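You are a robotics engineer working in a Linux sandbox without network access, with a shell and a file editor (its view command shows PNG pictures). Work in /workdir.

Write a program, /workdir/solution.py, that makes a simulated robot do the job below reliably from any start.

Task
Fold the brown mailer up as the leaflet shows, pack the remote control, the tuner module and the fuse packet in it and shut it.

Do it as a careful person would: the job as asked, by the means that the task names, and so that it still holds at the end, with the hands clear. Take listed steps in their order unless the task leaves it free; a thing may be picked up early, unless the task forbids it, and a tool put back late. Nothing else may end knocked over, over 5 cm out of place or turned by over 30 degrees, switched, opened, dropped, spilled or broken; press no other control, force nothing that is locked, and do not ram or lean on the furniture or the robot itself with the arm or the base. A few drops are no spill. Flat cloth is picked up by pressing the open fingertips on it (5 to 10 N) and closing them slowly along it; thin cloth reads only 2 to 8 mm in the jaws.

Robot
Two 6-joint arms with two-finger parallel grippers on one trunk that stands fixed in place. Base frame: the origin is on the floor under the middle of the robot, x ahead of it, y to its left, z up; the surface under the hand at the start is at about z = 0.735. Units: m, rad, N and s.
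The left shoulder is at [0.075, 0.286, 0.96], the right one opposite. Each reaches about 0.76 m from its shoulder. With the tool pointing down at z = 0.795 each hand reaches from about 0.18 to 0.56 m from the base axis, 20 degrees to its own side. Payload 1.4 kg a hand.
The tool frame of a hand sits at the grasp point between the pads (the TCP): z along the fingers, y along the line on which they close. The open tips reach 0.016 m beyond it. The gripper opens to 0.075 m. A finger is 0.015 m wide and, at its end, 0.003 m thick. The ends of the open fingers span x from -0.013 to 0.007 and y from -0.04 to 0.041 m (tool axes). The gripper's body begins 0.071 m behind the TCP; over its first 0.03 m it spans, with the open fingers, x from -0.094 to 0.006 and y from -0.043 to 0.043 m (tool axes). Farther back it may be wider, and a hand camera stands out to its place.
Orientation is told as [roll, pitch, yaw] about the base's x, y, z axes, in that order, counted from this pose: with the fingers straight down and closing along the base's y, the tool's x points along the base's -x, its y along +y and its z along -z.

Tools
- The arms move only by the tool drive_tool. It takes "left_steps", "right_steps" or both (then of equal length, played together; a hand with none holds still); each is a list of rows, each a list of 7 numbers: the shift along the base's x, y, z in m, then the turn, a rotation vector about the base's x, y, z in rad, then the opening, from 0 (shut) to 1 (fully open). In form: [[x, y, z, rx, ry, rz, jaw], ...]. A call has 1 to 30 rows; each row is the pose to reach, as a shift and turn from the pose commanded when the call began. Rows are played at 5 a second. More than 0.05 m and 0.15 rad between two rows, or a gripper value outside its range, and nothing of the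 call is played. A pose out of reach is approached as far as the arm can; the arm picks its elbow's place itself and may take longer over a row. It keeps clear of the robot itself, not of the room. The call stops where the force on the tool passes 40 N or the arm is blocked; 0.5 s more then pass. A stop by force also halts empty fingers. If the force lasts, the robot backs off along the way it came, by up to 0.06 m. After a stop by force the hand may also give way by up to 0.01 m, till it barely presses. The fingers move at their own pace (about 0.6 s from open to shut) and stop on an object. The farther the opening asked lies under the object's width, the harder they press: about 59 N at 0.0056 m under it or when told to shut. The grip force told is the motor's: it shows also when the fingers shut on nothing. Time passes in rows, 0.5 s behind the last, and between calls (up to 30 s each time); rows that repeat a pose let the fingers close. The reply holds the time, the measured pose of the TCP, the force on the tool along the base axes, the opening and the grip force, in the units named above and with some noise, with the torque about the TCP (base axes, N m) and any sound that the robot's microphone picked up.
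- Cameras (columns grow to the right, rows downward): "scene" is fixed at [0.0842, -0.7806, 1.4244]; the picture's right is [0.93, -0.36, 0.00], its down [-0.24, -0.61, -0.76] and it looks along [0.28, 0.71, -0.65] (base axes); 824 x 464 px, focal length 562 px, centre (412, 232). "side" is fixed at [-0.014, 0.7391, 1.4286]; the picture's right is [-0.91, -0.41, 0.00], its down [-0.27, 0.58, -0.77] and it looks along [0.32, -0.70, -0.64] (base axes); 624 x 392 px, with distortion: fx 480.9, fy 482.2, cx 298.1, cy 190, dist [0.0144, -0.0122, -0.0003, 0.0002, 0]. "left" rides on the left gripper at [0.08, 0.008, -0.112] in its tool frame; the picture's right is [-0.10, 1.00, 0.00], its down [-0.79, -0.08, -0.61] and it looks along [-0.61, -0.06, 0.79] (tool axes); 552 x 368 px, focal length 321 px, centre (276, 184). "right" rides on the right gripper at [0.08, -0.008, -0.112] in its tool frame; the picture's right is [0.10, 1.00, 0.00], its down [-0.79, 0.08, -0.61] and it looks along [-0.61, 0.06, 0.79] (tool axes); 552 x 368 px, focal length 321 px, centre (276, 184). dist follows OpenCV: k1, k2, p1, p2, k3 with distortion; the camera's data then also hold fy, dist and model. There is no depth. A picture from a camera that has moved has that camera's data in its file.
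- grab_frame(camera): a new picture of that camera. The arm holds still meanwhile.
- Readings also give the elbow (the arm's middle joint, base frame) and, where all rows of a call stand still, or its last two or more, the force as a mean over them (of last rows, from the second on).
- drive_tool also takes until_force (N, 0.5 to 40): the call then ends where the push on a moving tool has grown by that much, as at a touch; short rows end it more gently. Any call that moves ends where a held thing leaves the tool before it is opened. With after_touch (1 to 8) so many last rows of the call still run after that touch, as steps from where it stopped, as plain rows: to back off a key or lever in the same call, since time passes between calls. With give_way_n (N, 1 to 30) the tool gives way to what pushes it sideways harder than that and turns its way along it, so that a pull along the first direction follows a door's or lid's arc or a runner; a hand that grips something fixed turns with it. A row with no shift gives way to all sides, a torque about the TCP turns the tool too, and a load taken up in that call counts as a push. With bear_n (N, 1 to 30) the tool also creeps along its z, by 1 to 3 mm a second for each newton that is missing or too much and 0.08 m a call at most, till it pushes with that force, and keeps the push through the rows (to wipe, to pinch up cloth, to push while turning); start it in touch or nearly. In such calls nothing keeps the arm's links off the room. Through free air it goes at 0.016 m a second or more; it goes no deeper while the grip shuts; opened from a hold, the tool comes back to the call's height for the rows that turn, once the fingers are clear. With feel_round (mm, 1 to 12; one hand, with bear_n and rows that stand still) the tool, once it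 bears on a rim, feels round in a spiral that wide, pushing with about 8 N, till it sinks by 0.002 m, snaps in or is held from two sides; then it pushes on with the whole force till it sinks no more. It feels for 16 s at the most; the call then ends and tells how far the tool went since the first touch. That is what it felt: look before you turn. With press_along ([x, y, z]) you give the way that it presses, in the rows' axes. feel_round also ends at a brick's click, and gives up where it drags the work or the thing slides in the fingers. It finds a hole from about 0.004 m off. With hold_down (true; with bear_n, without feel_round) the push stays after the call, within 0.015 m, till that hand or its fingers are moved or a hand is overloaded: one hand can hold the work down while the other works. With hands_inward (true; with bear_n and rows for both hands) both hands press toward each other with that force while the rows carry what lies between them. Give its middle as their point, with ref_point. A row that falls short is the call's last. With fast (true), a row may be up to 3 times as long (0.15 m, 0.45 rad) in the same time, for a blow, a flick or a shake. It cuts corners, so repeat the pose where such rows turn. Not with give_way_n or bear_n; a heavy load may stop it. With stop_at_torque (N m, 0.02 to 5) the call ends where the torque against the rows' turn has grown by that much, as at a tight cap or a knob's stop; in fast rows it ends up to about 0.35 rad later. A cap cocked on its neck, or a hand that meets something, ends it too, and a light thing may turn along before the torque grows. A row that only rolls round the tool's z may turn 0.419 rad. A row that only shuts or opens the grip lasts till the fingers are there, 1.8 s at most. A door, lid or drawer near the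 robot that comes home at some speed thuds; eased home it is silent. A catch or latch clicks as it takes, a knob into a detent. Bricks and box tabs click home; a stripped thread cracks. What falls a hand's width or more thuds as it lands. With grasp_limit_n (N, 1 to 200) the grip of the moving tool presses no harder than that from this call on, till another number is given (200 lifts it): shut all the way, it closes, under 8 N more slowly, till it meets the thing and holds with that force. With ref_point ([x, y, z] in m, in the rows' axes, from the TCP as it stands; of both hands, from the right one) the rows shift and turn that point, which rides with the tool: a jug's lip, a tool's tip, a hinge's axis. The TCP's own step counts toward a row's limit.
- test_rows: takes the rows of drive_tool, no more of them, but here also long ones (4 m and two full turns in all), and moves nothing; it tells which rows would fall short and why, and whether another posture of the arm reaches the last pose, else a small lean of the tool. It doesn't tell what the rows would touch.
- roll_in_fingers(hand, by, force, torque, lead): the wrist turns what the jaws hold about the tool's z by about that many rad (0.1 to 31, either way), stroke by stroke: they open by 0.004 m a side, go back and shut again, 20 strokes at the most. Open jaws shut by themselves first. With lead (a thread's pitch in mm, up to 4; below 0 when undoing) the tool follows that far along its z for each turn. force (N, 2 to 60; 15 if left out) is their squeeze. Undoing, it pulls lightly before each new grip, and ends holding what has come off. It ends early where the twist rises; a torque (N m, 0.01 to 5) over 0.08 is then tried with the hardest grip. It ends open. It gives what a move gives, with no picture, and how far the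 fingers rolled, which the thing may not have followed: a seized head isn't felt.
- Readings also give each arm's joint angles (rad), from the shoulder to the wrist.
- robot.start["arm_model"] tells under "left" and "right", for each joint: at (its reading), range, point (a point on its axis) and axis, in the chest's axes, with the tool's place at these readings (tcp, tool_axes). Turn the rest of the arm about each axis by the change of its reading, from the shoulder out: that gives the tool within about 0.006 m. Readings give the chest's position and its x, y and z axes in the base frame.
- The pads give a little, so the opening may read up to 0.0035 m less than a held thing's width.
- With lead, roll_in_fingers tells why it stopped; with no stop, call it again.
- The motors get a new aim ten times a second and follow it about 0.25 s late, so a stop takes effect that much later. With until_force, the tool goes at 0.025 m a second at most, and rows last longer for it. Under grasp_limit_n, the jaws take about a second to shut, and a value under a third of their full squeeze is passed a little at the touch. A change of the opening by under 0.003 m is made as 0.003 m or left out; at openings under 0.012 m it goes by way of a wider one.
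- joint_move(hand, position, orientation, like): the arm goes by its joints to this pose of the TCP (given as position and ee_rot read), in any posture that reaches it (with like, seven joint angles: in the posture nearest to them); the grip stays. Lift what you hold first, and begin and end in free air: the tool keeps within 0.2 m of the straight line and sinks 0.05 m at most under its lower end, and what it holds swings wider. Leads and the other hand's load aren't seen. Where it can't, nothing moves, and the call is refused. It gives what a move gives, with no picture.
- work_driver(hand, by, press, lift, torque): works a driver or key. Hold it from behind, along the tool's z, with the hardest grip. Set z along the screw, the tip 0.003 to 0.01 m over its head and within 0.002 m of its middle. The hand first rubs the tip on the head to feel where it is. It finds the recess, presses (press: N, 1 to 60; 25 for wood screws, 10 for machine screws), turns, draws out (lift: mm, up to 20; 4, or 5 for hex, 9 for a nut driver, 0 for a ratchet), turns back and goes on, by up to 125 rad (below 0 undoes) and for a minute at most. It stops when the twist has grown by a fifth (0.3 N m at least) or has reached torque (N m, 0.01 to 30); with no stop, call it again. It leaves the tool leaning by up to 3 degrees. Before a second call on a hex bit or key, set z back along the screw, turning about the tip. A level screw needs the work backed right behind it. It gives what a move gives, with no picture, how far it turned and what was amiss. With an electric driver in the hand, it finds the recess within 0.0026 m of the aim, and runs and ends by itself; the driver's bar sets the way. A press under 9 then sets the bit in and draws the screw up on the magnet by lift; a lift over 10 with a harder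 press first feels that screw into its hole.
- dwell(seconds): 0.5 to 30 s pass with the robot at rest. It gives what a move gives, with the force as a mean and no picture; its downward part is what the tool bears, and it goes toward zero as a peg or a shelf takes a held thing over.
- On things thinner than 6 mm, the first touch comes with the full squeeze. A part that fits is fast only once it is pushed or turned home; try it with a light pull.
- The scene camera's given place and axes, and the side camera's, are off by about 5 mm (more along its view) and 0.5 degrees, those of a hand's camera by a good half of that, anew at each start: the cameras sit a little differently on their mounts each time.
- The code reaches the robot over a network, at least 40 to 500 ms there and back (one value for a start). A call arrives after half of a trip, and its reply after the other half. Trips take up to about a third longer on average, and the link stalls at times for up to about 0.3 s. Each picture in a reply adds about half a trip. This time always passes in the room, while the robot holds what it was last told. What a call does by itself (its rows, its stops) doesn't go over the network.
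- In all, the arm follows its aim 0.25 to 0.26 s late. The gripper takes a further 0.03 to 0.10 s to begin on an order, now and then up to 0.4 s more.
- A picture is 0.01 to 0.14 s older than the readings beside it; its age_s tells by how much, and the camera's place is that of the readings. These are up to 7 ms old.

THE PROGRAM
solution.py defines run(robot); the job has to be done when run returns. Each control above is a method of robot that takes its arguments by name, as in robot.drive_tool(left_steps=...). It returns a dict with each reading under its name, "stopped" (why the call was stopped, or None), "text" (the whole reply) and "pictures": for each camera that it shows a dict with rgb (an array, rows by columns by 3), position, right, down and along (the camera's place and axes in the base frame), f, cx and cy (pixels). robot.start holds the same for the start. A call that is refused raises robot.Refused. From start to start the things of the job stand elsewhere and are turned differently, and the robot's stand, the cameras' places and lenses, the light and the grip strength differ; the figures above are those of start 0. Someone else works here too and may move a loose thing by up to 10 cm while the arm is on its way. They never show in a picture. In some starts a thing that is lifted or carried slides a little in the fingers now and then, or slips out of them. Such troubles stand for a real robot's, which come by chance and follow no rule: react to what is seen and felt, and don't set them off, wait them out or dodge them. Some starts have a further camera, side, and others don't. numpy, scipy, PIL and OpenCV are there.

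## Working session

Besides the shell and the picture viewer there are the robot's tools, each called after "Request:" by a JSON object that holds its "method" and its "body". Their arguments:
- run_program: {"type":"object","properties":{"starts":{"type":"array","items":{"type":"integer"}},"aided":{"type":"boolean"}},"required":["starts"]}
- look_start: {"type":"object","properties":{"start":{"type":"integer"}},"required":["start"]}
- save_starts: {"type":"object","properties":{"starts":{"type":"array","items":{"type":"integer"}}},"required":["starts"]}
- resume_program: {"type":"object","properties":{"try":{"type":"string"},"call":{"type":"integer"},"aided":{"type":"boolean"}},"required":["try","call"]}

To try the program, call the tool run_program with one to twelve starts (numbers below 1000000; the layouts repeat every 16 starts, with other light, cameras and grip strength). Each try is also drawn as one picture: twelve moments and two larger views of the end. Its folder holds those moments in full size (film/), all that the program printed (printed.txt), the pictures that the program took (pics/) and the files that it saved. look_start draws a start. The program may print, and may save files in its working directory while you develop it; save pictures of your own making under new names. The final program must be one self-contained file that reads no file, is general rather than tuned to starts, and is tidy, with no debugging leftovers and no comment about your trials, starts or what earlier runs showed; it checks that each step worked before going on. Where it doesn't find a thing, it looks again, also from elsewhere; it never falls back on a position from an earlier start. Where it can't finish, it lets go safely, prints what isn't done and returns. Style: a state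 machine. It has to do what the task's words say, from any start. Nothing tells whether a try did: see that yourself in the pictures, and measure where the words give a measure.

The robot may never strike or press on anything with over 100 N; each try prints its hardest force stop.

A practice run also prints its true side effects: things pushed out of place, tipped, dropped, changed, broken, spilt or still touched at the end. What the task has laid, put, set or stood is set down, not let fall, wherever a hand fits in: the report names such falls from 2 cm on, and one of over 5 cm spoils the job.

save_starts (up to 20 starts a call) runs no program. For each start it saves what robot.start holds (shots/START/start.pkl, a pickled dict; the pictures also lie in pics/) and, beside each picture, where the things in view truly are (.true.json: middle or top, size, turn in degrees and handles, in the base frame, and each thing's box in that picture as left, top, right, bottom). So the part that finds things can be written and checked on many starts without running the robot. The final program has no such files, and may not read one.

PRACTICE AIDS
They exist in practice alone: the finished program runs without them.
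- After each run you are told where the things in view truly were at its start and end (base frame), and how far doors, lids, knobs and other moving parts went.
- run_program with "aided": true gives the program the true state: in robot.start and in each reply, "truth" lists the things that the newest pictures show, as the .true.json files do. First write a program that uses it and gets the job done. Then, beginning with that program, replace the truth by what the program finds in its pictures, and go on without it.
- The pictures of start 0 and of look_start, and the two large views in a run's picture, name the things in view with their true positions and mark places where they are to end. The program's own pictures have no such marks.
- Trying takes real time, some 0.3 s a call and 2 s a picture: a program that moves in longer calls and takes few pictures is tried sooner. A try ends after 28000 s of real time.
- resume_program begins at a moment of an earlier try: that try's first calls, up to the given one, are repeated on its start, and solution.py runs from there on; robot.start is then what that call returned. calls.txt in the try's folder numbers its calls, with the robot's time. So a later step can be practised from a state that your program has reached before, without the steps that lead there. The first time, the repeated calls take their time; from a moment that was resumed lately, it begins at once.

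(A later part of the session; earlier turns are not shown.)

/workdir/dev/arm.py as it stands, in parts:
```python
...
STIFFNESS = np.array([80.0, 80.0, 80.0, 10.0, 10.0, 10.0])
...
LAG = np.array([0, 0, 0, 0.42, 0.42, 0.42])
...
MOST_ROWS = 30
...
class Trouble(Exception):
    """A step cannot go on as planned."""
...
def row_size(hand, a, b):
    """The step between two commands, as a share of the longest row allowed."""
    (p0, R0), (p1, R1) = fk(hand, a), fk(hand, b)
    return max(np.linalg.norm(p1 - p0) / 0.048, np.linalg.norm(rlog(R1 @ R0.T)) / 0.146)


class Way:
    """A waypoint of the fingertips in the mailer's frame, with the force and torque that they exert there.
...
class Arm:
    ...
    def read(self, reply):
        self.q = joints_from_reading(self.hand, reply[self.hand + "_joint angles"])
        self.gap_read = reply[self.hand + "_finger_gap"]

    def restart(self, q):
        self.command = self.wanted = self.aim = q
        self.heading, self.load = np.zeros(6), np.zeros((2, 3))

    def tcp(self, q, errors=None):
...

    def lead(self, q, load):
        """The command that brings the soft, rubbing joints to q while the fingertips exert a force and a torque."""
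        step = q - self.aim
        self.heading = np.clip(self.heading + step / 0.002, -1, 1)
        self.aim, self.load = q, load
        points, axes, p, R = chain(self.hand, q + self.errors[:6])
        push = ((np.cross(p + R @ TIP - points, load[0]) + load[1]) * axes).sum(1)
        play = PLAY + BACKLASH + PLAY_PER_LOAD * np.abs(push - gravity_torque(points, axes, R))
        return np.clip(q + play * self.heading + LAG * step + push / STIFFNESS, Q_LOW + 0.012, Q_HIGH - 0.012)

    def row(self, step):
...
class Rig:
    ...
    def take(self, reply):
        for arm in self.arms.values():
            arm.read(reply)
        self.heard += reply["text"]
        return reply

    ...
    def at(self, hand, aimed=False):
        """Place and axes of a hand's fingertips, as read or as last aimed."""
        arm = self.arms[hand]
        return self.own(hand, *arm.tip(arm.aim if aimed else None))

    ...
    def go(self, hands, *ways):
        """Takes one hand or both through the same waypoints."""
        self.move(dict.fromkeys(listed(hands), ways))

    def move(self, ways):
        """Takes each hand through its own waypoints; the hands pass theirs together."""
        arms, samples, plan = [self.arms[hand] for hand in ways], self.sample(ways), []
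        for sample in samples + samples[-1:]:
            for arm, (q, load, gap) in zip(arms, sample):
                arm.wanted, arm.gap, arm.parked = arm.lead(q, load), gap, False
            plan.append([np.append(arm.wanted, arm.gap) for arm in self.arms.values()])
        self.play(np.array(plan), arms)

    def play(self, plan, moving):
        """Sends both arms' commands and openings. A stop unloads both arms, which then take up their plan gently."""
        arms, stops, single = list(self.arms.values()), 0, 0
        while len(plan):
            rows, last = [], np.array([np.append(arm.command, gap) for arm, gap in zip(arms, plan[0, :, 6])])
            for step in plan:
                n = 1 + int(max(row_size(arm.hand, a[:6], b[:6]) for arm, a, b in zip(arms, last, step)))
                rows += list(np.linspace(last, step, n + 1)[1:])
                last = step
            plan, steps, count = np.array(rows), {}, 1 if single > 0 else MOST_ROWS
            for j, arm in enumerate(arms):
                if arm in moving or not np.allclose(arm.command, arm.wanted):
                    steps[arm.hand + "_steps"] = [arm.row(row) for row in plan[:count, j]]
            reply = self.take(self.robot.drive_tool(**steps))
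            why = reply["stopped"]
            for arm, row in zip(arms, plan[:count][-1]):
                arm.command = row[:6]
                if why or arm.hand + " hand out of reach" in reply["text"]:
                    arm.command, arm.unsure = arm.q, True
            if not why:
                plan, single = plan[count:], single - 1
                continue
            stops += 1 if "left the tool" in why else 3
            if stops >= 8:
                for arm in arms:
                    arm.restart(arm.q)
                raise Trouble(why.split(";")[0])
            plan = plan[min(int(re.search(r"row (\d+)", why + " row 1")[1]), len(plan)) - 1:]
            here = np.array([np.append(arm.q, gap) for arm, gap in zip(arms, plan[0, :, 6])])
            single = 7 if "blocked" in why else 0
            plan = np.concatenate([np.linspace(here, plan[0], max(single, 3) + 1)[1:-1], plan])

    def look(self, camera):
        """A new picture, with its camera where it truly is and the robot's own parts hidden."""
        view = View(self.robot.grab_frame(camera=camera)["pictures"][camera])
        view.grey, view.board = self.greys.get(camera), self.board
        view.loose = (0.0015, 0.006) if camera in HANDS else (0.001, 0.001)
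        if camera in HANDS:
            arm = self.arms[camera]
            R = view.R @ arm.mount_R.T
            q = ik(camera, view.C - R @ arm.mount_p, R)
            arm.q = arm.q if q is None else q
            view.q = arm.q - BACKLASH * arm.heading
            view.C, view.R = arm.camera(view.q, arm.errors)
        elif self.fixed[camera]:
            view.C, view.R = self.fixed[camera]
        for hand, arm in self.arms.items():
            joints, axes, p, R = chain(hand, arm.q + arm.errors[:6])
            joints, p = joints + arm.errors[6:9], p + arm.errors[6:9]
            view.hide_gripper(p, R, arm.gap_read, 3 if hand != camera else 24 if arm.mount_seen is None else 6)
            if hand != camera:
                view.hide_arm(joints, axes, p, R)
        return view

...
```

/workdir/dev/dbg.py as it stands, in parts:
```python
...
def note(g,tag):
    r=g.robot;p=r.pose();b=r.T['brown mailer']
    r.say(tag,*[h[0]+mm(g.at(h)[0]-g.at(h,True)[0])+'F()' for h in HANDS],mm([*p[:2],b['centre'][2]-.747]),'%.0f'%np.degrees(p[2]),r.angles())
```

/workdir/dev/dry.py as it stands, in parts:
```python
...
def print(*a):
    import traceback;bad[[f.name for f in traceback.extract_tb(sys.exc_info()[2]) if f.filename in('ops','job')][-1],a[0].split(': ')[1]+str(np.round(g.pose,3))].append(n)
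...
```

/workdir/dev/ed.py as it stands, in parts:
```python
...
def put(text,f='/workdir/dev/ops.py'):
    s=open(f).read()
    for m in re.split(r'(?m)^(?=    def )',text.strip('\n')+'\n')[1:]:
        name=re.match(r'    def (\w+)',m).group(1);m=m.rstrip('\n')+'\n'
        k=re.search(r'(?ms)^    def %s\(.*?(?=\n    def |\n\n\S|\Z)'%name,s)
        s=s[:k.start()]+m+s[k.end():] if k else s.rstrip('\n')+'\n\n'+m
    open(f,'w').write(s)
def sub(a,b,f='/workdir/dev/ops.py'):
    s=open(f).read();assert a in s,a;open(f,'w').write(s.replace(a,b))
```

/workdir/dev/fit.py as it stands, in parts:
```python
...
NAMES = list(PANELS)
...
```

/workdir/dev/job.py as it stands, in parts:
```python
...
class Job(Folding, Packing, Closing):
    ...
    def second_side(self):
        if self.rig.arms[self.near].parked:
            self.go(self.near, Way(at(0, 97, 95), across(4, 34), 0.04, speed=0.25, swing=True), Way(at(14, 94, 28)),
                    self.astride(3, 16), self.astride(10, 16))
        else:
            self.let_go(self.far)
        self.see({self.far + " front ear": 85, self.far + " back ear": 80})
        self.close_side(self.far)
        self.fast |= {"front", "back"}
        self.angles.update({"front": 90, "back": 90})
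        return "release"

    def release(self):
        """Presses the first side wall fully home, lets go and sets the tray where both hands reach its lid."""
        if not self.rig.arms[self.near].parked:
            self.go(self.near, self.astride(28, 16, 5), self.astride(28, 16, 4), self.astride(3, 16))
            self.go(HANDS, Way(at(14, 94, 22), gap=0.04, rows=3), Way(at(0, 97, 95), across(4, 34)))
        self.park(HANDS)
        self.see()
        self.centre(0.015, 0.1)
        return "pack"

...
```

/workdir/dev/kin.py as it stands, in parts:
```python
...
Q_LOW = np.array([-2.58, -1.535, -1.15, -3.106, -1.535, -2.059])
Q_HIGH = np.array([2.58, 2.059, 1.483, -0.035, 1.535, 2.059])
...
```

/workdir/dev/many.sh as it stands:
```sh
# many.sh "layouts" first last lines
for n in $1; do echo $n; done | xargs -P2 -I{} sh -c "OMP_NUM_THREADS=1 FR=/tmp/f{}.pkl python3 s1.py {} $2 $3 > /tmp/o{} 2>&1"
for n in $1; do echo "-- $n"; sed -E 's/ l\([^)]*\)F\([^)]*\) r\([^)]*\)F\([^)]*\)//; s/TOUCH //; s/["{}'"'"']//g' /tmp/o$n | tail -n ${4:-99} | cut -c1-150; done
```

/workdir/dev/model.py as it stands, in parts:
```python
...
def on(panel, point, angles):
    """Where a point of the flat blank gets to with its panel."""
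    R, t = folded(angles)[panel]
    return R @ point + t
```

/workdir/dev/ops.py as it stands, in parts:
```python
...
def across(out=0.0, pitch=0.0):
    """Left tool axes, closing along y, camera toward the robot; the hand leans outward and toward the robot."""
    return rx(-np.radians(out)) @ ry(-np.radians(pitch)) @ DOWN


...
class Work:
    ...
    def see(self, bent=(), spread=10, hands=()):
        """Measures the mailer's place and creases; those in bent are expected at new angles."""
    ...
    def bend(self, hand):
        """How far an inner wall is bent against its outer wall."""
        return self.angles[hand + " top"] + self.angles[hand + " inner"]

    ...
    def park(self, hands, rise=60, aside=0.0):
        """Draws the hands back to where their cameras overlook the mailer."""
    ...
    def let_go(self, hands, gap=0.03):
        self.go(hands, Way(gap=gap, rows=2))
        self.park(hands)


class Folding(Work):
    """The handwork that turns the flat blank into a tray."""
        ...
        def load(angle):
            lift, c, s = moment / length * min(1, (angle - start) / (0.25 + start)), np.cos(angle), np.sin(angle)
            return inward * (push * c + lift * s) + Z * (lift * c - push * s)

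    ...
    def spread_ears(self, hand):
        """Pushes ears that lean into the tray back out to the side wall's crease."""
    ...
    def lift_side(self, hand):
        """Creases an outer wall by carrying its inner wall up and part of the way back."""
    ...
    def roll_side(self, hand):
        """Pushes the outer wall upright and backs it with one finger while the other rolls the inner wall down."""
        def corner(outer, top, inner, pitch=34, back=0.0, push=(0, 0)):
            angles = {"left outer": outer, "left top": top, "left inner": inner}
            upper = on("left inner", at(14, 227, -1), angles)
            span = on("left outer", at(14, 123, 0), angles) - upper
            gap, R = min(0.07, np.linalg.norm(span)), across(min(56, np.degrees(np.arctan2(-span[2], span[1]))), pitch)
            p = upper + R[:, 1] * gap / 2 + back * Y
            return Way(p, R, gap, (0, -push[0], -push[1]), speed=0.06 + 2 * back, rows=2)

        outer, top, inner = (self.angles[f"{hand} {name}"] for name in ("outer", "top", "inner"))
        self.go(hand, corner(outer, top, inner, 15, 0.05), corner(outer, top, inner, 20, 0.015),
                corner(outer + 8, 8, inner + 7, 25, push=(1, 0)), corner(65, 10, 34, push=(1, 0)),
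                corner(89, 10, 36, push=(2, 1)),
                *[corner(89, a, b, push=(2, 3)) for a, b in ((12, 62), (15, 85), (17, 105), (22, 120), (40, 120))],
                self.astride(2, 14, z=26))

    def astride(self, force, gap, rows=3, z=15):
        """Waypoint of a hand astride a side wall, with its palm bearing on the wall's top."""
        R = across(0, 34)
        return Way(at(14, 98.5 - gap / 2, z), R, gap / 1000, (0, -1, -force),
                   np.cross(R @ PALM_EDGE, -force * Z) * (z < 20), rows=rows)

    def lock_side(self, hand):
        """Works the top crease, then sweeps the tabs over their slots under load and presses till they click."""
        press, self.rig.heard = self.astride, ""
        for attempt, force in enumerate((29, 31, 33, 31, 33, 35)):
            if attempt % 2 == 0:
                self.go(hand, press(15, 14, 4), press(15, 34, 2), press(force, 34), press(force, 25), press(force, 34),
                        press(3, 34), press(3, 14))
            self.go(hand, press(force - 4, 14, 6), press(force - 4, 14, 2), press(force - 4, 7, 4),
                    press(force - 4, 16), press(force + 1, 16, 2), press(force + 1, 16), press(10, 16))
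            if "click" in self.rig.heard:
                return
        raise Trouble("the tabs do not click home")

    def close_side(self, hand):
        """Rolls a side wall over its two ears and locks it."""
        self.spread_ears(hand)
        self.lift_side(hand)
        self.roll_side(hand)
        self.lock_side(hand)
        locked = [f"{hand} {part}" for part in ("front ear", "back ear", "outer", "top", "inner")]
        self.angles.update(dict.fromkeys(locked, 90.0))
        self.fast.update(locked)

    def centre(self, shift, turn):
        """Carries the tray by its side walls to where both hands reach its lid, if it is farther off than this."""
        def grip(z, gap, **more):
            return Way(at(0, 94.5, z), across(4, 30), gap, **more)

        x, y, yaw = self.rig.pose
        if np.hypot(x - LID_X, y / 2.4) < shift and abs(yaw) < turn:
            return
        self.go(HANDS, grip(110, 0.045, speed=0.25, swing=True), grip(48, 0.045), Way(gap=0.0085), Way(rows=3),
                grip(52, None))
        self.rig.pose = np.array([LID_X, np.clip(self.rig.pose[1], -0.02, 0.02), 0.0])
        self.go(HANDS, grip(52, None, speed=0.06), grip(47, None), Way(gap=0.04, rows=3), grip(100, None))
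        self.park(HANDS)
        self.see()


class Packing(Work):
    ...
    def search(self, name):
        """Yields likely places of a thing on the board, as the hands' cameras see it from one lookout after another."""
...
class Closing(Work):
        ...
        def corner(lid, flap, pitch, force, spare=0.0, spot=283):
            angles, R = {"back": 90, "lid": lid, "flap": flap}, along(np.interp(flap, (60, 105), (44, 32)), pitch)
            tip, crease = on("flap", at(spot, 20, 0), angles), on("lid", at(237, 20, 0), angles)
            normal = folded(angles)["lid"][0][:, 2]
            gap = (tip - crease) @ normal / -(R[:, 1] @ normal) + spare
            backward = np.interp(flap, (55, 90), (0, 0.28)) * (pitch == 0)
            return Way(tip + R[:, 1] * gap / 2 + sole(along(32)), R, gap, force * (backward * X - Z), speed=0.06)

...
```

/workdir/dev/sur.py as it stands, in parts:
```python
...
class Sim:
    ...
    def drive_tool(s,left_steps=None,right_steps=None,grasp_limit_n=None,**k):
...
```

```bash
cd /workdir/dev && cat ed.py && python3 - <<'E'
from ed import *
sub('''    def lead(self, q, load):
        """The command that brings the soft, rubbing joints to q while the fingertips exert a force and a torque."""''','''    def lead(self, q, load):
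        """The command that brings the soft, rubbing joints to q while the fingertips exert a force and a torque."""''','arm.py')
sub('''        self.heading, self.load = np.zeros(6), np.zeros((2, 3))
''','''        self.heading, self.strain, self.load = np.zeros(6), np.zeros(6), np.zeros((2, 3))
''','arm.py')
sub('''        return np.clip(q + play * self.heading + LAG * step + push / STIFFNESS, Q_LOW + 0.012, Q_HIGH - 0.012)
''','''        self.strain = push / STIFFNESS
        return np.clip(q + play * self.heading + LAG * step + self.strain, Q_LOW + 0.012, Q_HIGH - 0.012)
''','arm.py')
sub('''            plan.append([np.append(arm.wanted, arm.gap) for arm in self.arms.values()])
''','''            plan.append([[*arm.wanted, arm.gap, *arm.strain * (arm in arms)] for arm in self.arms.values()])
''','arm.py')
s=open('arm.py').read()
a=s.index('    def play(');b=s.index('    def look(')
s=s[:a]+'''    def play(self, plan, moving):
        """Sends a plan's rows, which hold each arm's command, opening and the part of the command that makes it press.

        A stop unloads both arms, which then take up their plan gently; a blocked arm presses less from there on.
        """
        def step_from(joints):
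            return np.hstack([joints, plan[0, :, 6:]])

        arms, stops, single = list(self.arms.values()), 0, 0
        while len(plan):
            rows, last = [], step_from([arm.command for arm in arms])
            for step in plan:
                n = 1 + int(max(row_size(arm.hand, a[:6], b[:6]) for arm, a, b in zip(arms, last, step)))
                rows += list(np.linspace(last, step, n + 1)[1:])
                last = step
            plan, steps, count = np.array(rows), {}, 1 if single > 0 else MOST_ROWS
            for j, arm in enumerate(arms):
                if arm in moving or not np.allclose(arm.command, arm.wanted):
                    steps[arm.hand + "_steps"] = [arm.row(row) for row in plan[:count, j]]
            reply = self.take(self.robot.drive_tool(**steps))
            why = reply["stopped"]
            for arm, row in zip(arms, plan[:count][-1]):
                arm.command = row[:6]
                if why or arm.hand + " hand out of reach" in reply["text"]:
                    arm.command, arm.unsure = arm.q, True
            if not why:
                plan, single = plan[count:], single - 1
                continue
            stops += 1 if "left the tool" in why else 3
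            if stops >= 8:
                for arm in moving:
                    arm.restart(arm.q)
                raise Trouble(why.split(";")[0])
            plan, single = plan[min(int(re.search(r"row (\\d+)", why + " row 1")[1]), len(plan)) - 1:], 0
            if "blocked" in why:
                plan[..., :6] -= 0.1 * plan[..., 7:]
                single = 7
            ramp = np.linspace(step_from([arm.q for arm in arms]), plan[0], max(single, 3) + 1)
            ramp[..., 7:] = 0
            plan = np.concatenate([ramp[1:-1], plan])

'''+s[b:]
open('arm.py','w').write(s)

s=open('ops.py').read()
a=s.index('''        outer, top, inner = (self.angles[f"{hand} {name}"] for name in ("outer", "top", "inner"))''');b=s.index('    def astride(')
s=s[:a]+'''        start = np.array([self.angles[f"{hand} {name}"] for name in ("outer", "top", "inner")])
        self.go(hand, corner(start, 15, 0.05), corner(start, 20, 0.015),
                corner((start[0] + 8, 8, start[2] + 7), 25, push=(1, 0)),
                corner((max(65, start[0] + 12), 10, 34), push=(1, 0)), corner((89, 10, 36), push=(2, 1)),
                *[corner((89, a, b), push=(2, 3)) for a, b in ((12, 62), (15, 85), (17, 105), (22, 120), (40, 120))],
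                self.astride(2, 14, z=26))

'''+s[b:]
open('ops.py','w').write(s)
sub('''        def corner(outer, top, inner, pitch=34, back=0.0, push=(0, 0)):
            angles = {"left outer": outer, "left top": top, "left inner": inner}
''','''        def corner(bends, pitch=34, back=0.0, push=(0, 0)):
            angles = dict(zip(("left outer", "left top", "left inner"), np.clip(bends, start, (89, 60, 120))))
''')
sub('''speed=0.06 + 2 * back, rows=2)''','''speed=0.06 + 2 * back, swing=back > 0.03, rows=2)''')
s=open('ops.py').read()
a=s.index('    def lock_side(');b=s.index('    def centre(')
s=s[:a]+'''    def lock_side(self, hand):
        """Works the top crease, then sweeps the tabs over their slots under load and presses till they click."""
        press = self.astride
        for attempt, force in enumerate((29, 31, 31, 33, 31, 33)):
            if attempt % 2 == 0:
                self.go(hand, press(15, 14, 4), press(15, 34, 2), press(force, 34), press(force, 25), press(force, 34),
                        press(3, 34), press(3, 14))
            self.go(hand, press(force - 4, 14, 6), press(force - 4, 14, 2), press(force - 4, 7, 4),
                    press(force - 4, 16), press(force + 1, 16, 2), press(force + 1, 16), press(10, 16))
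            if "click" in self.rig.heard:
                return
        raise Trouble("the tabs do not click home")

    def close_side(self, hand):
        """Rolls a side wall over its two ears and locks it. The other hand keeps its hold through any trouble."""
        self.rig.heard, troubles = "", 0
        while "click" not in self.rig.heard:
            try:
                if troubles:
                    self.go(hand, Way(rows=3), Way(gap=0.06, rows=3))
                    self.park(hand, 110)
                    self.see(SPRUNG[hand] if self.bend(hand) > 60 else self.side_angles(hand), 25)
                if self.bend(hand) < 60:
                    self.spread_ears(hand)
                if self.angles[hand + " outer"] < 28:
                    self.lift_side(hand)
                self.roll_side(hand)
                self.lock_side(hand)
            except Trouble:
                troubles += 1
                if troubles > 2:
                    raise
        locked = [f"{hand} {part}" for part in ("front ear", "back ear", "outer", "top", "inner")]
        self.angles.update(dict.fromkeys(locked, 90.0))
        self.fast.update(locked)

'''+s[b:]
open('ops.py','w').write(s)
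E
grep -n "pry_side" -A0 ../runs/042_start30[0-3]/log.txt | cut -c1-140; grep -h "first_side (" ../runs/042_start30[0-5]/log.txt | cut -c1-140;  grep -h "lift_side (" ../runs/03[89]_*/log.txt | cut -c1-100 | head; python3 - <<'E'
import sys;sys.path.insert(0,'/workdir/dev')
from tr import *
A=[];B=[]
for d in sorted(glob.glob('/workdir/runs/042_*')):
    prev=None
    for n,k,r in load(d+'/log.pkl'):
        if (n,k)==('note','see'):
            if r['tag']=='lift_side':
                i=np.argsort(-r['spread'])[:3];A.append(np.round(r['got'][3:]));B.append(np.round(prev['got'][3:]))
            prev=r
from model import *
print(NAMES[1:])
I=[i for i,n in enumerate(NAMES[1:]) if any(k in n for k in('outer','top','inner'))]
print(np.hstack([np.array(B)[:,I],np.array(A)[:,I]])[:12])
E
```

```text
"""put('name', text): replaces a method in ops.py, or adds it at the end."""
import re
def put(text,f='/workdir/dev/ops.py'):
    s=open(f).read()
    for m in re.split(r'(?m)^(?=    def )',text.strip('\n')+'\n')[1:]:
        name=re.match(r'    def (\w+)',m).group(1);m=m.rstrip('\n')+'\n'
        k=re.search(r'(?ms)^    def %s\(.*?(?=\n    def |\n\n\S|\Z)'%name,s)
        s=s[:k.start()]+m+s[k.end():] if k else s.rstrip('\n')+'\n\n'+m
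    open(f,'w').write(s)
def sub(a,b,f='/workdir/dev/ops.py'):
    s=open(f).read();assert a in s,a;open(f,'w').write(s.replace(a,b))
../runs/042_start300/log.txt:9:97 pry_side (355,-18,0) ri=22 rt=5
--
../runs/042_start300/log.txt:13:166 pry_side (355,-18,0) lt=6 li=21
--
../runs/042_start301/log.txt:9:69 pry_side (358,-9,0) ri=23 rt=4
--
../runs/042_start301/log.txt:13:124 pry_side (358,-10,0) lt=4 li=24
--
../runs/042_start302/log.txt:9:72 pry_side (376,-66,0) ri=23 rt=5
--
../runs/042_start302/log.txt:14:142 pry_side (376,-66,0) li=18 lt=6
--
../runs/042_start303/log.txt:10:91 pry_side (373,50,0) lt=5 li=22
--
../runs/042_start303/log.txt:15:165 pry_side (373,50,0) rt=4 ri=21
315 first_side (354,-20,0) front=77 rfe=75
366 first_side (403,1,0) lfe=88 front=90 back=89 rbe=84 ?lfe+9
233 first_side (355,-7,1) front=74 rfe=75
274 first_side (405,-0,1) lfe=88 front=90 rbe=84
253 first_side (379,-63,1) rfe=87 front=74
294 first_side (406,-22,0) lfe=88 rbe=83 front=90 back=89
289 first_side (373,47,0) front=76 lfe=73
334 first_side (409,6,-2) rfe=87 front=91 back=88 ?rfe+11
265 first_side (370,-11,-1) front=71 rfe=77
308 first_side (405,5,0) lfe=88 front=90 rbe=79 back=89
274 first_side (371,-96,0) rfe=88 front=71
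332 first_side (407,-55,0) rfe=83 lfe=90 front=90 rbe=84 back=89
392 lift_side (406,2,0)  ?lfe+9
446 lift_side (406,2,0) front=88
360 lift_side (410,-67,0) ri=19 ro=4
410 lift_side (409,-67,0) li=21 ?front+4
358 lift_side (412,-40,-1)  ?lfe+6
404 lift_side (412,-39,-1) li=19 ?front+4
442 lift_side (410,46,1) li=22 ?rfe+5
497 lift_side (410,45,0) ri=21
295 lift_side (407,2,0) front=87 lbe=90 ?front+6 ?lfe+6
339 lift_side (407,3,1)  ?front+4Traceback (most recent call last):
  File "<stdin>", line 11, in <module>
  File "/workdir/dev/model.py", line 31, in <module>
    PANELS = cut_blank()
  File "/workdir/dev/model.py", line 15, in cut_blank
    for hand, s in SIDE.items():
                   ^^^^
NameError: name 'SIDE' is not defined
```

```bash
cd /workdir/dev && python3 - <<'E'
from tr import *
exec(open('model.py').read())
A=[];B=[]
for d in sorted(glob.glob('/workdir/runs/042_*')):
    prev=None
    for n,k,r in load(d+'/log.pkl'):
        if (n,k)==('note','see'):
            if r['tag']=='lift_side':
                I=3+np.flatnonzero(r['spread'][3:]>10);I=[I[0],I[0]+1,I[1]];A.append([*prev['got'][I],*r['got'][I],*r['true'][I]])
            prev=r
print(NAMES[1:]);A=np.array(A);print(A.min(0),A.max(0),np.median(A,0))
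E
```

```text
Traceback (most recent call last):
  File "<stdin>", line 11, in <module>
NameError: name 'NAMES' is not defined
```

```bash
cd /workdir/dev && cat model.py fit.py && python3 - <<'E'
from tr import *
A=[];B=[]
for d in sorted(glob.glob('/workdir/runs/042_*')):
    prev=None
    for n,k,r in load(d+'/log.pkl'):
        if (n,k)==('note','see'):
            if r['tag']=='lift_side':
                I=3+np.flatnonzero(r['spread'][3:]>10);I=[I[0],I[0]+1,I[1]];A.append([*prev['got'][I],*r['got'][I],*r['true'][I]])
            prev=r
A=np.array(A);print(A.min(0),A.max(0),np.median(A,0))
E
```

```text
# ---------------------------------------------------------------- the mailer's panels
def cut_blank():
    """Each panel of the flat blank: its parent, a point and the axis of its crease, and its outline."""
    def whole(half):
        return half + [(x, -y) for x, y in half[::-1]]

    panels = {
        "base": (None, (0, 0), (0, 1), whole([(-56.5, 98), (56.5, 98)])),
        "front": ("base", (-56.5, 0), (0, 1), whole([(-116, 4), (-121, 9.5), (-127, 11), (-127, 95), (-56.5, 95)])),
        "back": ("base", (56.5, 0), (0, -1), whole([(56.5, 95), (127, 95)])),
        "lid": ("back", (127, 0), (0, -1), whole([(127, 87), (237, 87)])),
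        "flap": ("lid", (237, 0), (0, -1), whole([(237, 83), (283, 83), (295, 78), (301, 65)]))}
    for hand, s in SIDE.items():
        ear = [(59, 95), (59, 143), (62, 146), (109, 146), (124, 121), (124, 95)]
        for name, parent, outline in (
                ("front ear", "front", [(-x, y) for x, y in ear[::-1]]),
                ("back ear", "back", ear),
                ("wing", "lid", [(129, 87), (131.5, 102), (138, 115), (155, 135), (176, 149), (207, 149), (230, 87)]),
                ("outer", "base", [(-57, 98), (-57, 169), (57, 169), (57, 98)]),
                ("top", hand + " outer", [(-52.7, 169), (-52.7, 176), (52.7, 176), (52.7, 169)]),
                ("inner", hand + " top", [(-52.7, 176), (-50, 245), (50, 245), (52.7, 176)])):
            corners = [(x, s * y) for x, y in outline]
            panels[f"{hand} {name}"] = (parent, (0, corners[0][1]), (s, 0), corners[::int(s)])
    return {name: (parent, np.array([*point, 1.5]) / 1000, np.array([*axis, 0.0]),
                   np.array([(x, y, 1.5) for x, y in outline]) / 1000)
            for name, (parent, point, axis, outline) in panels.items()}


PANELS = cut_blank()


def folded(angles):
    """Turn and shift of each panel for these angles of the creases (degrees)."""
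    frames = {None: (np.eye(3), np.zeros(3))}
    for name, (parent, point, axis, _) in PANELS.items():
        R, t = frames[parent]
        turn = rexp(axis * np.radians(angles.get(name, 0.0)))
        frames[name] = (R @ turn, t + R @ (point - turn @ point))
    return frames


def on(panel, point, angles):
    """Where a point of the flat blank gets to with its panel."""
    R, t = folded(angles)[panel]
    return R @ point + t


# ---------------------------------------------------------------- pictures of the mailer as it is folded
NAMES = list(PANELS)
FIGURES = ["x", "y", "yaw"] + NAMES[1:]
MAP_CORNER = np.array([-0.135, -0.255])


def map_blank():
    """The flat blank as a picture of panel numbers, one pixel to a millimetre; 255 where there is no card."""
    image = np.full((510, 445), 255, np.uint8)
    for i, name in enumerate(NAMES):
        cv2.fillPoly(image, [((PANELS[name][3][:, :2] - MAP_CORNER) * 1000).round().astype(np.int32)], i)
    return image


BLANK_MAP = map_blank()


def panel_at(points):
    cell = np.clip((points[..., :2] - MAP_CORNER) * 1000 + 0.5, 0, [444, 509]).astype(int)
    return BLANK_MAP[cell[..., 1], cell[..., 0]]


def panel_rims():
    """Points along the rim of each panel: the panel, the point, its outward normal and the panel next to it."""
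    rows = []
    for i, name in enumerate(NAMES):
        outline = PANELS[name][3]
        for a, b in zip(outline, np.roll(outline, -1, 0)):
            n, normal = int(np.linalg.norm(b - a) / 0.005), np.cross(unit(b - a), [0, 0, 1])
            for p in np.linspace(a, b, 2 * n + 1)[1::2]:
                rows.append((i, p, -normal if panel_at(p + 0.002 * normal) == i else normal))
    panel, points, normals = map(np.array, zip(*rows))
    return panel, points, normals, panel_at(points + 0.004 * normals)


def carriers(name):
    """The panels whose creases move this one."""
    return [name] + carriers(PANELS[name][0]) if name else []


EDGE_PANEL, EDGE, EDGE_NORMAL, EDGE_NEXT = panel_rims()
CARRIED = np.array([[hinge in carriers(name) for hinge in NAMES] for name in NAMES])


class Shape:
    """The mailer in the robot's frame, for values of its FIGURES (mm and degrees)."""

    def __init__(self, figures):
        origin, B = place([figures[0] / 1000, figures[1] / 1000, np.radians(figures[2])])
        frames = folded(dict(zip(FIGURES, figures)))
        self.R = B @ np.array([frames[name][0] for name in NAMES])
        self.t = np.array([frames[name][1] for name in NAMES]) @ B.T + origin
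        self.outlines = [PANELS[name][3] @ R.T + t for name, R, t in zip(NAMES, self.R, self.t)]
        self.points, self.normals = self.carry(EDGE_PANEL, EDGE), self.R[EDGE_PANEL, :, 2]
        self.outward = self.carry(EDGE_PANEL, EDGE + EDGE_NORMAL) - self.points
        self.tangents = np.cross(self.normals, self.outward)
        beside = np.where(EDGE_NEXT == 255, EDGE_PANEL, EDGE_NEXT)
        self.stands_out = ((EDGE_NEXT == 255) | ((self.R[beside, :, 2] * self.normals).sum(1) < 0.6)
                           | (np.linalg.norm(self.carry(beside, EDGE) - self.points, axis=1) > 0.03))

    def carry(self, panels, points):
        return np.einsum("nij,nj->ni", self.R[panels], points) + self.t[panels]

    def hidden(self, points, eye):
        """Which of the points have a panel between them and the eye."""
        eye = (eye - self.t)[:, None] @ self.R - [0, 0, CARD / 2]
        points = (points - self.t[:, None]) @ self.R - [0, 0, CARD / 2]
        panel, point = np.nonzero(points[..., 2] * np.sign(eye[..., 2]) < -0.0007)
        a, b = eye[panel, 0], points[panel, point]
        met = panel_at(a + (b - a) * a[:, 2:] / (a - b)[:, 2:]) == panel
        return np.bincount(point[met], minlength=points.shape[1]) > 0

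    def cover(self, view, height):
        """Hides in a view what the panels cover of a level at this height."""
        for outline in self.outlines:
            if outline[:, 2].max() > height:
                view.hide(np.maximum(outline, [-np.inf, -np.inf, height]), 2)

    def rims(self, view, least_facing=0.0):
        """The rim points that a view shows: their numbers, places, pixels, outward normals and lengths in pixels."""
        sight = view.C - self.points
        facing = (sight * self.normals).sum(1) / np.linalg.norm(sight, axis=1)
        points = self.points + self.normals * np.sign(facing)[:, None] * CARD / 2
        uv = view.project(points)
        index = np.nonzero(self.stands_out & (np.abs(facing) > least_facing) & (sight @ view.R[:, 2] < -0.06)
                           & (view.sample(view.free, uv[None])[0] > 0.99))[0]
        index = index[~self.hidden(points[index], view.C)]
        points, uv = points[index], uv[index]
        normals = (view.project(points + 0.005 * self.tangents[index]) - uv)[:, ::-1] * [1, -1]
        lengths = np.linalg.norm(normals, axis=1) + 1e-9
        return index, points, uv, normals * (-np.sign(facing[index]) / lengths)[:, None], np.minimum(lengths, 6)

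    def levers(self, index, points, ways):
        """How far these rim points go along their ways when each figure grows by one."""
        hinges = self.carry(slice(None), np.array([PANELS[name][1] for name in NAMES]))
        axes = np.einsum("nij,nj->ni", self.R, [(0, 0, 1)] + [PANELS[name][2] for name in NAMES[1:]])
        turns = (np.cross(axes, points[:, None] - hinges) * ways[:, None]).sum(2) * CARRIED[EDGE_PANEL[index]]
        return np.hstack([ways[:, :2] / 1000, np.radians(turns)])


class Evidence:
    """What a view tells about the mailer: where it shows card, and where edges of each direction."""

    def __init__(self, view):
        self.view, self.moved = view, np.zeros(6)
        self.card = np.clip((view.tint - view.grey - 0.12) / 0.2, 0, 1)
        board = np.zeros(self.card.shape, np.float32)
        corners = cv2.convexHull(np.clip(view.project(view.board), -5e3, 5e3).astype(np.int32))
        cv2.fillConvexPoly(board, corners, 1)
        lit = np.clip(view.smooth[..., 1] / 30 - 0.7, 0, 1)
        gain = (self.card * (0.1 + 0.9 * board) - 1.5 * (1 - self.card) * lit) * view.free
        self.gain = cv2.resize(gain, None, fx=0.25, fy=0.25, interpolation=cv2.INTER_AREA)
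        soft = cv2.GaussianBlur(np.dstack([view.log[..., 1], 1.5 * view.tint]), (0, 0), 0.9)
        gx, gy = (cv2.Sobel(soft, -1, *d, scale=0.125)[::2, ::2] for d in ((1, 0), (0, 1)))
        slopes = np.array([np.hypot(*(gx * np.cos(a) + gy * np.sin(a)).transpose(2, 0, 1))
                           for a in np.arange(8, dtype=np.float32) * np.pi / 8])
        edges = np.clip((slopes - np.roll(slopes, 4, 0) - 0.012) / 0.035, 0, 1)
        self.edges = np.array([cv2.GaussianBlur(cv2.dilate(e, np.ones((2, 2))), (0, 0), 0.8) for e in edges])

    def score(self, shape):
        cover = np.zeros(self.gain.shape, np.uint8)
        for outline in shape.outlines:
            corners = np.clip(self.view.project(outline), -5e3, 5e3) * 4 - 6
            cv2.fillPoly(cover, [corners.astype(np.int32)], 1, shift=4)
        _, _, uv, normals, lengths = shape.rims(self.view)
        direction = np.round(np.arctan2(normals[:, 1], normals[:, 0]) * 8 / np.pi).astype(int) % 8
        column, row = (uv / 2).astype(int).T
        return 1.2 * self.gain[cover > 0].sum() + lengths @ (self.edges[direction, row, column] - 0.35)

    def misses(self, shape, reach):
        """How far the picture's edges lie from the rims, with weights, and how figures and camera move the rims."""
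        view = self.view
        index, points, uv, normals, lengths = shape.rims(view, 0.06)
        if len(index) < 3:
            return np.zeros(0), np.zeros(0), np.zeros(0), np.zeros((0, len(FIGURES) + 6))
        s = np.arange(-reach - 2, reach + 2.01, 0.25)
        line = uv[:, None] + normals[:, None] * s[:, None]
        beside = normals[:, None, ::-1] * [1, -1] * lengths[:, None, None] / 3
        colour = sum(view.sample(view.log, line + k * beside) for k in (-1, 0, 1)) / 3
        slope = 4 * gaussian_filter1d(colour, 2.5, axis=1, order=1)
        slope = np.hypot(slope[..., 1], 1.5 * (slope[..., 0] - slope[..., 2]))
        free = cv2.erode((view.sample(view.free, line) > 0.99).astype(np.uint8), np.ones((1, 9), np.uint8))
        peak = (slope >= np.roll(slope, 1, 1)) & (slope >= np.roll(slope, -1, 1)) & (np.abs(s) <= reach)
        inside = view.sample(self.card, line - 2.5 * normals[:, None])
        edge = np.clip((slope - 0.02) / 0.05, 0, 1) * peak * free * inside
        k = (edge * np.exp(-0.7 * (np.cumsum(edge, 1) - edge) - (s / reach) ** 2)).argmax(1)
        ways = np.array([((view.project(points + 1e-5 * e) - uv) * normals).sum(1) * 1e5 for e in np.eye(3)]).T
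        levers = np.hstack([shape.levers(index, points, ways), -ways, np.cross(ways, points - view.C)])
        return s[k], edge[np.arange(len(k)), k], lengths, levers


class Fit:
    """The figures of the mailer that fit some views best, given what is expected of each and how loosely."""

    def __init__(self, views, expected, spread):
        self.expected, self.spread, self.figures = expected, spread, expected.copy()
        self.evidence = [Evidence(view) for view in views]
        loose = [i for i in range(3, len(FIGURES)) if spread[i] > 5]
        for i in [0, 1, 2] + loose + [0, 1, 2]:
            self.scan(i)
        self.refine((7, 5, 3))
        for i in loose:
            self.scan(i, 12)
        self.refine((4, 3, 2.5, 2.5))

    def score(self, figures):
        shape = Shape(figures)
        return (sum(evidence.score(shape) for evidence in self.evidence)
                - 8 * np.log1p(((figures - self.expected) / self.spread) ** 2).sum())

    def scan(self, i, loyalty=3):
        """Tries all likely values of one figure."""
        n = int(min(3 * self.spread[i], 150) / 3)
        values = self.figures[i] + 3 * np.arange(-n, n + 1)
        values = values[(i < 3) | (values == self.figures[i]) | ((values > -12) & (values < 150))]
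        tries = np.tile(self.figures, (len(values), 1))
        tries[:, i] = values
        self.figures = tries[np.argmax([self.score(f) + loyalty * (f[i] == self.figures[i]) for f in tries])]

    def refine(self, reaches):
        """Draws the rims onto the edges nearby, letting each camera give a little."""
        n = len(FIGURES)
        for reach in reaches:
            shape, parts = Shape(self.figures), []
            for j, evidence in enumerate(self.evidence):
                *part, levers = evidence.misses(shape, reach)
                J = np.zeros((len(levers), n + 6 * len(self.evidence)))
                J[:, :n], J[:, n + 6 * j:n + 6 * j + 6] = levers[:, :n], levers[:, n:]
                parts.append((*part, J))
            miss, found, lengths, J = map(np.concatenate, zip(*parts))
            off = np.concatenate([self.figures - self.expected] + [e.moved for e in self.evidence])
            prior = np.concatenate([self.spread] + [np.repeat(e.view.loose, 3) for e in self.evidence]) ** -2.0
            step, scale = np.zeros(len(off)), reach / 3
            for width in (3, 2, 1, 1):
                weight = found * lengths / (1 + ((miss - J @ step) / (width * scale)) ** 2) / (25 * scale ** 2)
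                info = J.T @ (J * weight[:, None]) + np.diag(prior)
                step = np.linalg.solve(info, J.T @ (weight * miss) - prior * off)
            self.figures = self.figures + step[:n]
            for evidence, shift in zip(self.evidence, step[n:].reshape(-1, 6)):
                view, evidence.moved = evidence.view, evidence.moved + shift
                view.C, view.R = view.C + shift[:3], rexp(shift[3:]) @ view.R
        met = lengths * (found > 0.2) * (np.abs(miss - J @ step) < 1.5)
        self.quality = met.sum() / (lengths.sum() + 50)
[ 0.  4. 17. 32.  3. 18. 32.  3. 18.] [ 3.  6. 25. 35.  3. 26. 35.  7. 24.] [ 1.  4. 19. 34.  3. 22. 34.  4. 20.]
```

```bash
cd /workdir/dev && python3 - <<'E'
from ed import *
put('''
    def lock_side(self, hand):
        """Works the top crease, then sweeps the tabs over their slots under load and presses till they click."""
        press, self.rig.heard = self.astride, ""
        for attempt, force in enumerate((29, 31, 31, 33, 31, 33)):
            if attempt % 2 == 0:
                self.go(hand, press(15, 14, 4), press(15, 34, 2), press(force, 34), press(force, 25), press(force, 34),
                        press(3, 34), press(3, 14))
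            self.go(hand, press(force - 4, 14, 6), press(force - 4, 14, 2), press(force - 4, 7, 4),
                    press(force - 4, 16), press(force + 1, 16, 2), press(force + 1, 16), press(10, 16))
            if "click" in self.rig.heard:
                return

    def close_side(self, hand):
        """Rolls a side wall over its two ears and locks it. The other hand keeps its hold between the tries."""
        parts = [f"{hand} {part}" for part in ("outer", "top", "inner", "front ear", "back ear")]
        for _ in range(3):
            self.rig.heard = ""
            try:
                if self.angles[hand + " outer"] < 25:
                    self.spread_ears(hand)
                    self.lift_side(hand)
                self.roll_side(hand)
                self.lock_side(hand)
            except Trouble as trouble:
                print(f"closing the {hand} side: {trouble}")
            if "click" in self.rig.heard:
                self.angles.update(dict.fromkeys(parts, 90.0))
                self.fast.update(parts)
                return
            self.go(hand, Way(rows=3), Way(gap=0.06, rows=3))
            self.park(hand, 110)
            self.see({part: self.angles[part] for part in parts[:3]}, 25)
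        raise Trouble("the tabs do not click home")
''')
sub('''        self.go(hand, corner(start, 15, 0.05),''','''        self.angles.update({hand + " outer": 52, hand + " top": 20, hand + " inner": 80})
        self.go(hand, corner(start, 15, 0.05),''')
sub('''        """Pushes the outer wall upright and backs it with one finger while the other rolls the inner wall down."""''','''        """Pushes the outer wall upright and backs it with one finger while the other rolls the inner wall down.

        The angles noted are those to which the wall springs back unless it gets locked.
        """''')
sub('''                    self.astride(3, 16), self.astride(10, 16))
        else:
            self.let_go(self.far)
''','''                    self.astride(3, 16))
        self.go(self.near, self.astride(10, 16))
        if not self.rig.arms[self.far].parked:
            self.let_go(self.far)
''','job.py')
E
ls /tmp/st_*_first_side.pkl
cat > inj2.py <<'E'
def inject(Folding=Folding):
    lock=Folding.lock_side;done=set()
    def bad(s,hand):
        if hand in done:return lock(s,hand)
        done.add(hand);p=s.astride
        s.go(hand,p(15,14,4),p(15,34,2),p(29,34),p(29,25),p(29,34),p(3,34),p(3,14))
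        s.rig.arms[hand].restart(s.rig.arms[hand].q) if False else None
        raise Trouble('injected')
    Folding.lock_side=bad
inject()
E
time PRE="$(cat inj2.py)" sh many.sh "8 1" first_side release 40
```

```text
/tmp/st_1_first_side.pkl
/tmp/st_8_first_side.pkl
-- 8
215 first_side (359,6,-0) -0 
241 raise_back (406,-2,-0) 0 back=89 lfe=90 lbe=87 rfe=90 rbe=88
252 first_side (403,0,0) 2 front=91 back=85 lbe=94 rbe=91
264 lift_side (403,0,1) 2 lo=37 li=13
closing the left side: injected
284 close_side (403,-0,-0) 2 lo=51 lt=32 li=71
342 !  sound: a click
350 second_side (416,-9,0) -4 front=88 lbe=91 lo=90 lt=90 li=90 rbe=94
361 lift_side (416,-8,0) -4 ro=38 ri=9
376 !  sound: a click
closing the right side: injected
386 release (417,-7,-0) -3 rbe=91 ro=90 rt=90 ri=90
398 centre (399,-5,-0) 0 
-- 1
199 first_side (392,-103,-0) 0 
236 raise_back (406,-62,-0) -0 back=88 lfe=90 lbe=88 rfe=90 rbe=88
248 first_side (406,-62,-0) -0 front=91 rbe=93
260 lift_side (406,-62,-0) -0 ro=37 ri=12
274 !  sound: a click
closing the right side: injected
281 second_side (406,-62,-0) -0 front=88 lbe=95 ro=90 rt=90 ri=90
293 lift_side (406,-62,-0) -1 lo=38 li=10
closing the left side: injected
314 close_side (385,-29,18) 6 lo=49 lt=34 li=71 rbe=90
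339 !  left-body: (9, 20)
344 !  left-body: (11, 14)
350 !  left-body: (9, 20)
355 !  left-body: (5, 17)
361 !  left-body: (11, 14)
366 !  left-body: (9, 20)
372 !  left-body: (5, 17)
378 close_side (409,-62,1) -5 lo=53
420 !  sound: a click
430 release (416,-63,-0) -6 lbe=91 lo=90 lt=90 li=90
443 centre (399,-20,-0) -0 
real	0m18.942s
user	0m33.816s
sys	0m0.102s
```

```bash
cd /workdir/dev && python3 - <<'E'
from ed import *
sub('''            self.go(hand, Way(rows=3), Way(gap=0.06, rows=3))
            self.park(hand, 110)
''','''            self.go(hand, Way(rows=3), Way(gap=0.06, rows=3),
                    Way(np.maximum(self.rig.at(hand)[0], at(-50, 97, 100)), across(4, 34), swing=True))
            self.park(hand, 20)
''')
E
ls *.py | tr '\n' ' '; grep -n "^def \|^class " sur.py; cat >> inj2.py <<'E'
def trace(Folding=Folding):
    roll=Folding.roll_side
    def r(s,hand):
        if s.angles[hand+' inner']<50:return roll(s,hand)
        go=s.go
        def g(h,*W):
            for w in W:go(h,w);note(s.rig,'  r')
        s.go=g;roll(s,hand);s.go=go
    Folding.roll_side=r
E
PRE="$(cat inj2.py)
trace()" sh many.sh "8 1" first_side release 40
```

```text
an.py arm.py ba.py cl.py dbg.py df.py dp.py dry.py ds.py dv.py ed.py em.py em2.py et.py et2.py ev.py exp1.py exp2.py exp3.py exp4.py exp5.py exp6.py exp7.py exp8.py fake.py film.py fit.py fit0.py fr.py frc.py inj.py inj2.py job.py k1.py kin.py mk.py model.py mosaic.py mot0.py mv.py neg.py neg2.py ops.py pp.py pr.py pv.py real.py rg.py rp.py runner.py s1.py s2.py seq.py sm.py st.py stops.py sur.py tab.py things.py tips.py tl.py tr.py tr2.py tv.py vis.py 7:def S(v): return ' '.join('%.5f'%x for x in np.ravel(v))
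8:def layout(n):
10:def xml(T,mu):
39:def balls(h,q):
42:def clearance(cmd):
47:class Sim:
-- 8
215 first_side (359,6,-0) -0 
241 raise_back (406,-2,-0) 0 back=89 lfe=90 lbe=87 rfe=90 rbe=88
252 first_side (403,0,0) 2 front=91 back=85 lbe=94 rbe=91
264 lift_side (403,0,1) 2 lo=37 li=13
closing the left side: injected
284 close_side (403,-0,-0) 2 lo=51 lt=32 li=71
288   r (403,-0,-0) 2 
289   r (403,-0,-0) 2 
291   r (403,-0,-0) 2 lo=58 lt=36 li=78
292   r (403,-0,-0) 2 lo=61 li=75
294   r (408,-3,2) -1 lbe=131 lo=76 lt=24 li=88
295   r (408,-3,2) -1 
297   r (410,-4,3) -2 back=88 lbe=137 lo=81 lt=-1 li=111
298   r (415,-8,1) -5 lbe=142 lt=-5 li=114
300   r (417,-9,-0) -6 lbe=145 lo=84 lt=-8 rbe=94
301   r (417,-9,-0) -6 back=91 li=117
303   r (417,-9,-0) -6 lbe=148 lt=1 li=108
352 !  sound: a click
359 second_side (416,-9,0) -5 front=88 back=88 lbe=91 lo=90 lt=90 li=90
371 lift_side (417,-9,0) -4 ro=38 ri=9
385 !  sound: a click
closing the right side: injected
395 release (417,-7,-0) -4 rbe=91 ro=90 rt=90 ri=90
407 centre (399,-5,-0) 0 
-- 1
199 first_side (392,-103,-0) 0 
236 raise_back (406,-62,-0) -0 back=88 lfe=90 lbe=88 rfe=90 rbe=88
248 first_side (406,-62,-0) -0 front=91 rbe=93
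260 lift_side (406,-62,-0) -0 ro=37 ri=12
274 !  sound: a click
closing the right side: injected
281 second_side (406,-62,-0) -0 front=88 lbe=95 ro=90 rt=90 ri=90
293 lift_side (406,-62,-0) -1 lo=38 li=10
closing the left side: injected
314 close_side (401,-60,-0) 2 lo=51 lt=39 li=71 rbe=90
317   r (401,-60,-0) 2 
318   r (401,-60,-0) 2 
320   r (401,-60,-0) 2 lfe=93 lo=61 li=75
322   r (401,-60,-0) 2 lfe=90 lo=67 li=71
323   r (404,-62,-0) 1 back=91 lbe=131 lo=81 lt=27 li=86
325   r (404,-62,-0) 1 
326   r (405,-62,-0) 0 lo=85 lt=-3 li=115
327   r (406,-63,-0) -1 lt=-6
329   r (406,-63,-0) -1 li=118
330   r (407,-63,-0) -1 lo=87
332   r (407,-63,-0) -1 
359 !  sound: a click
369 release (408,-61,-0) -1 back=88 lbe=91 lt=90 li=90
382 centre (399,-20,-0) 0 
```

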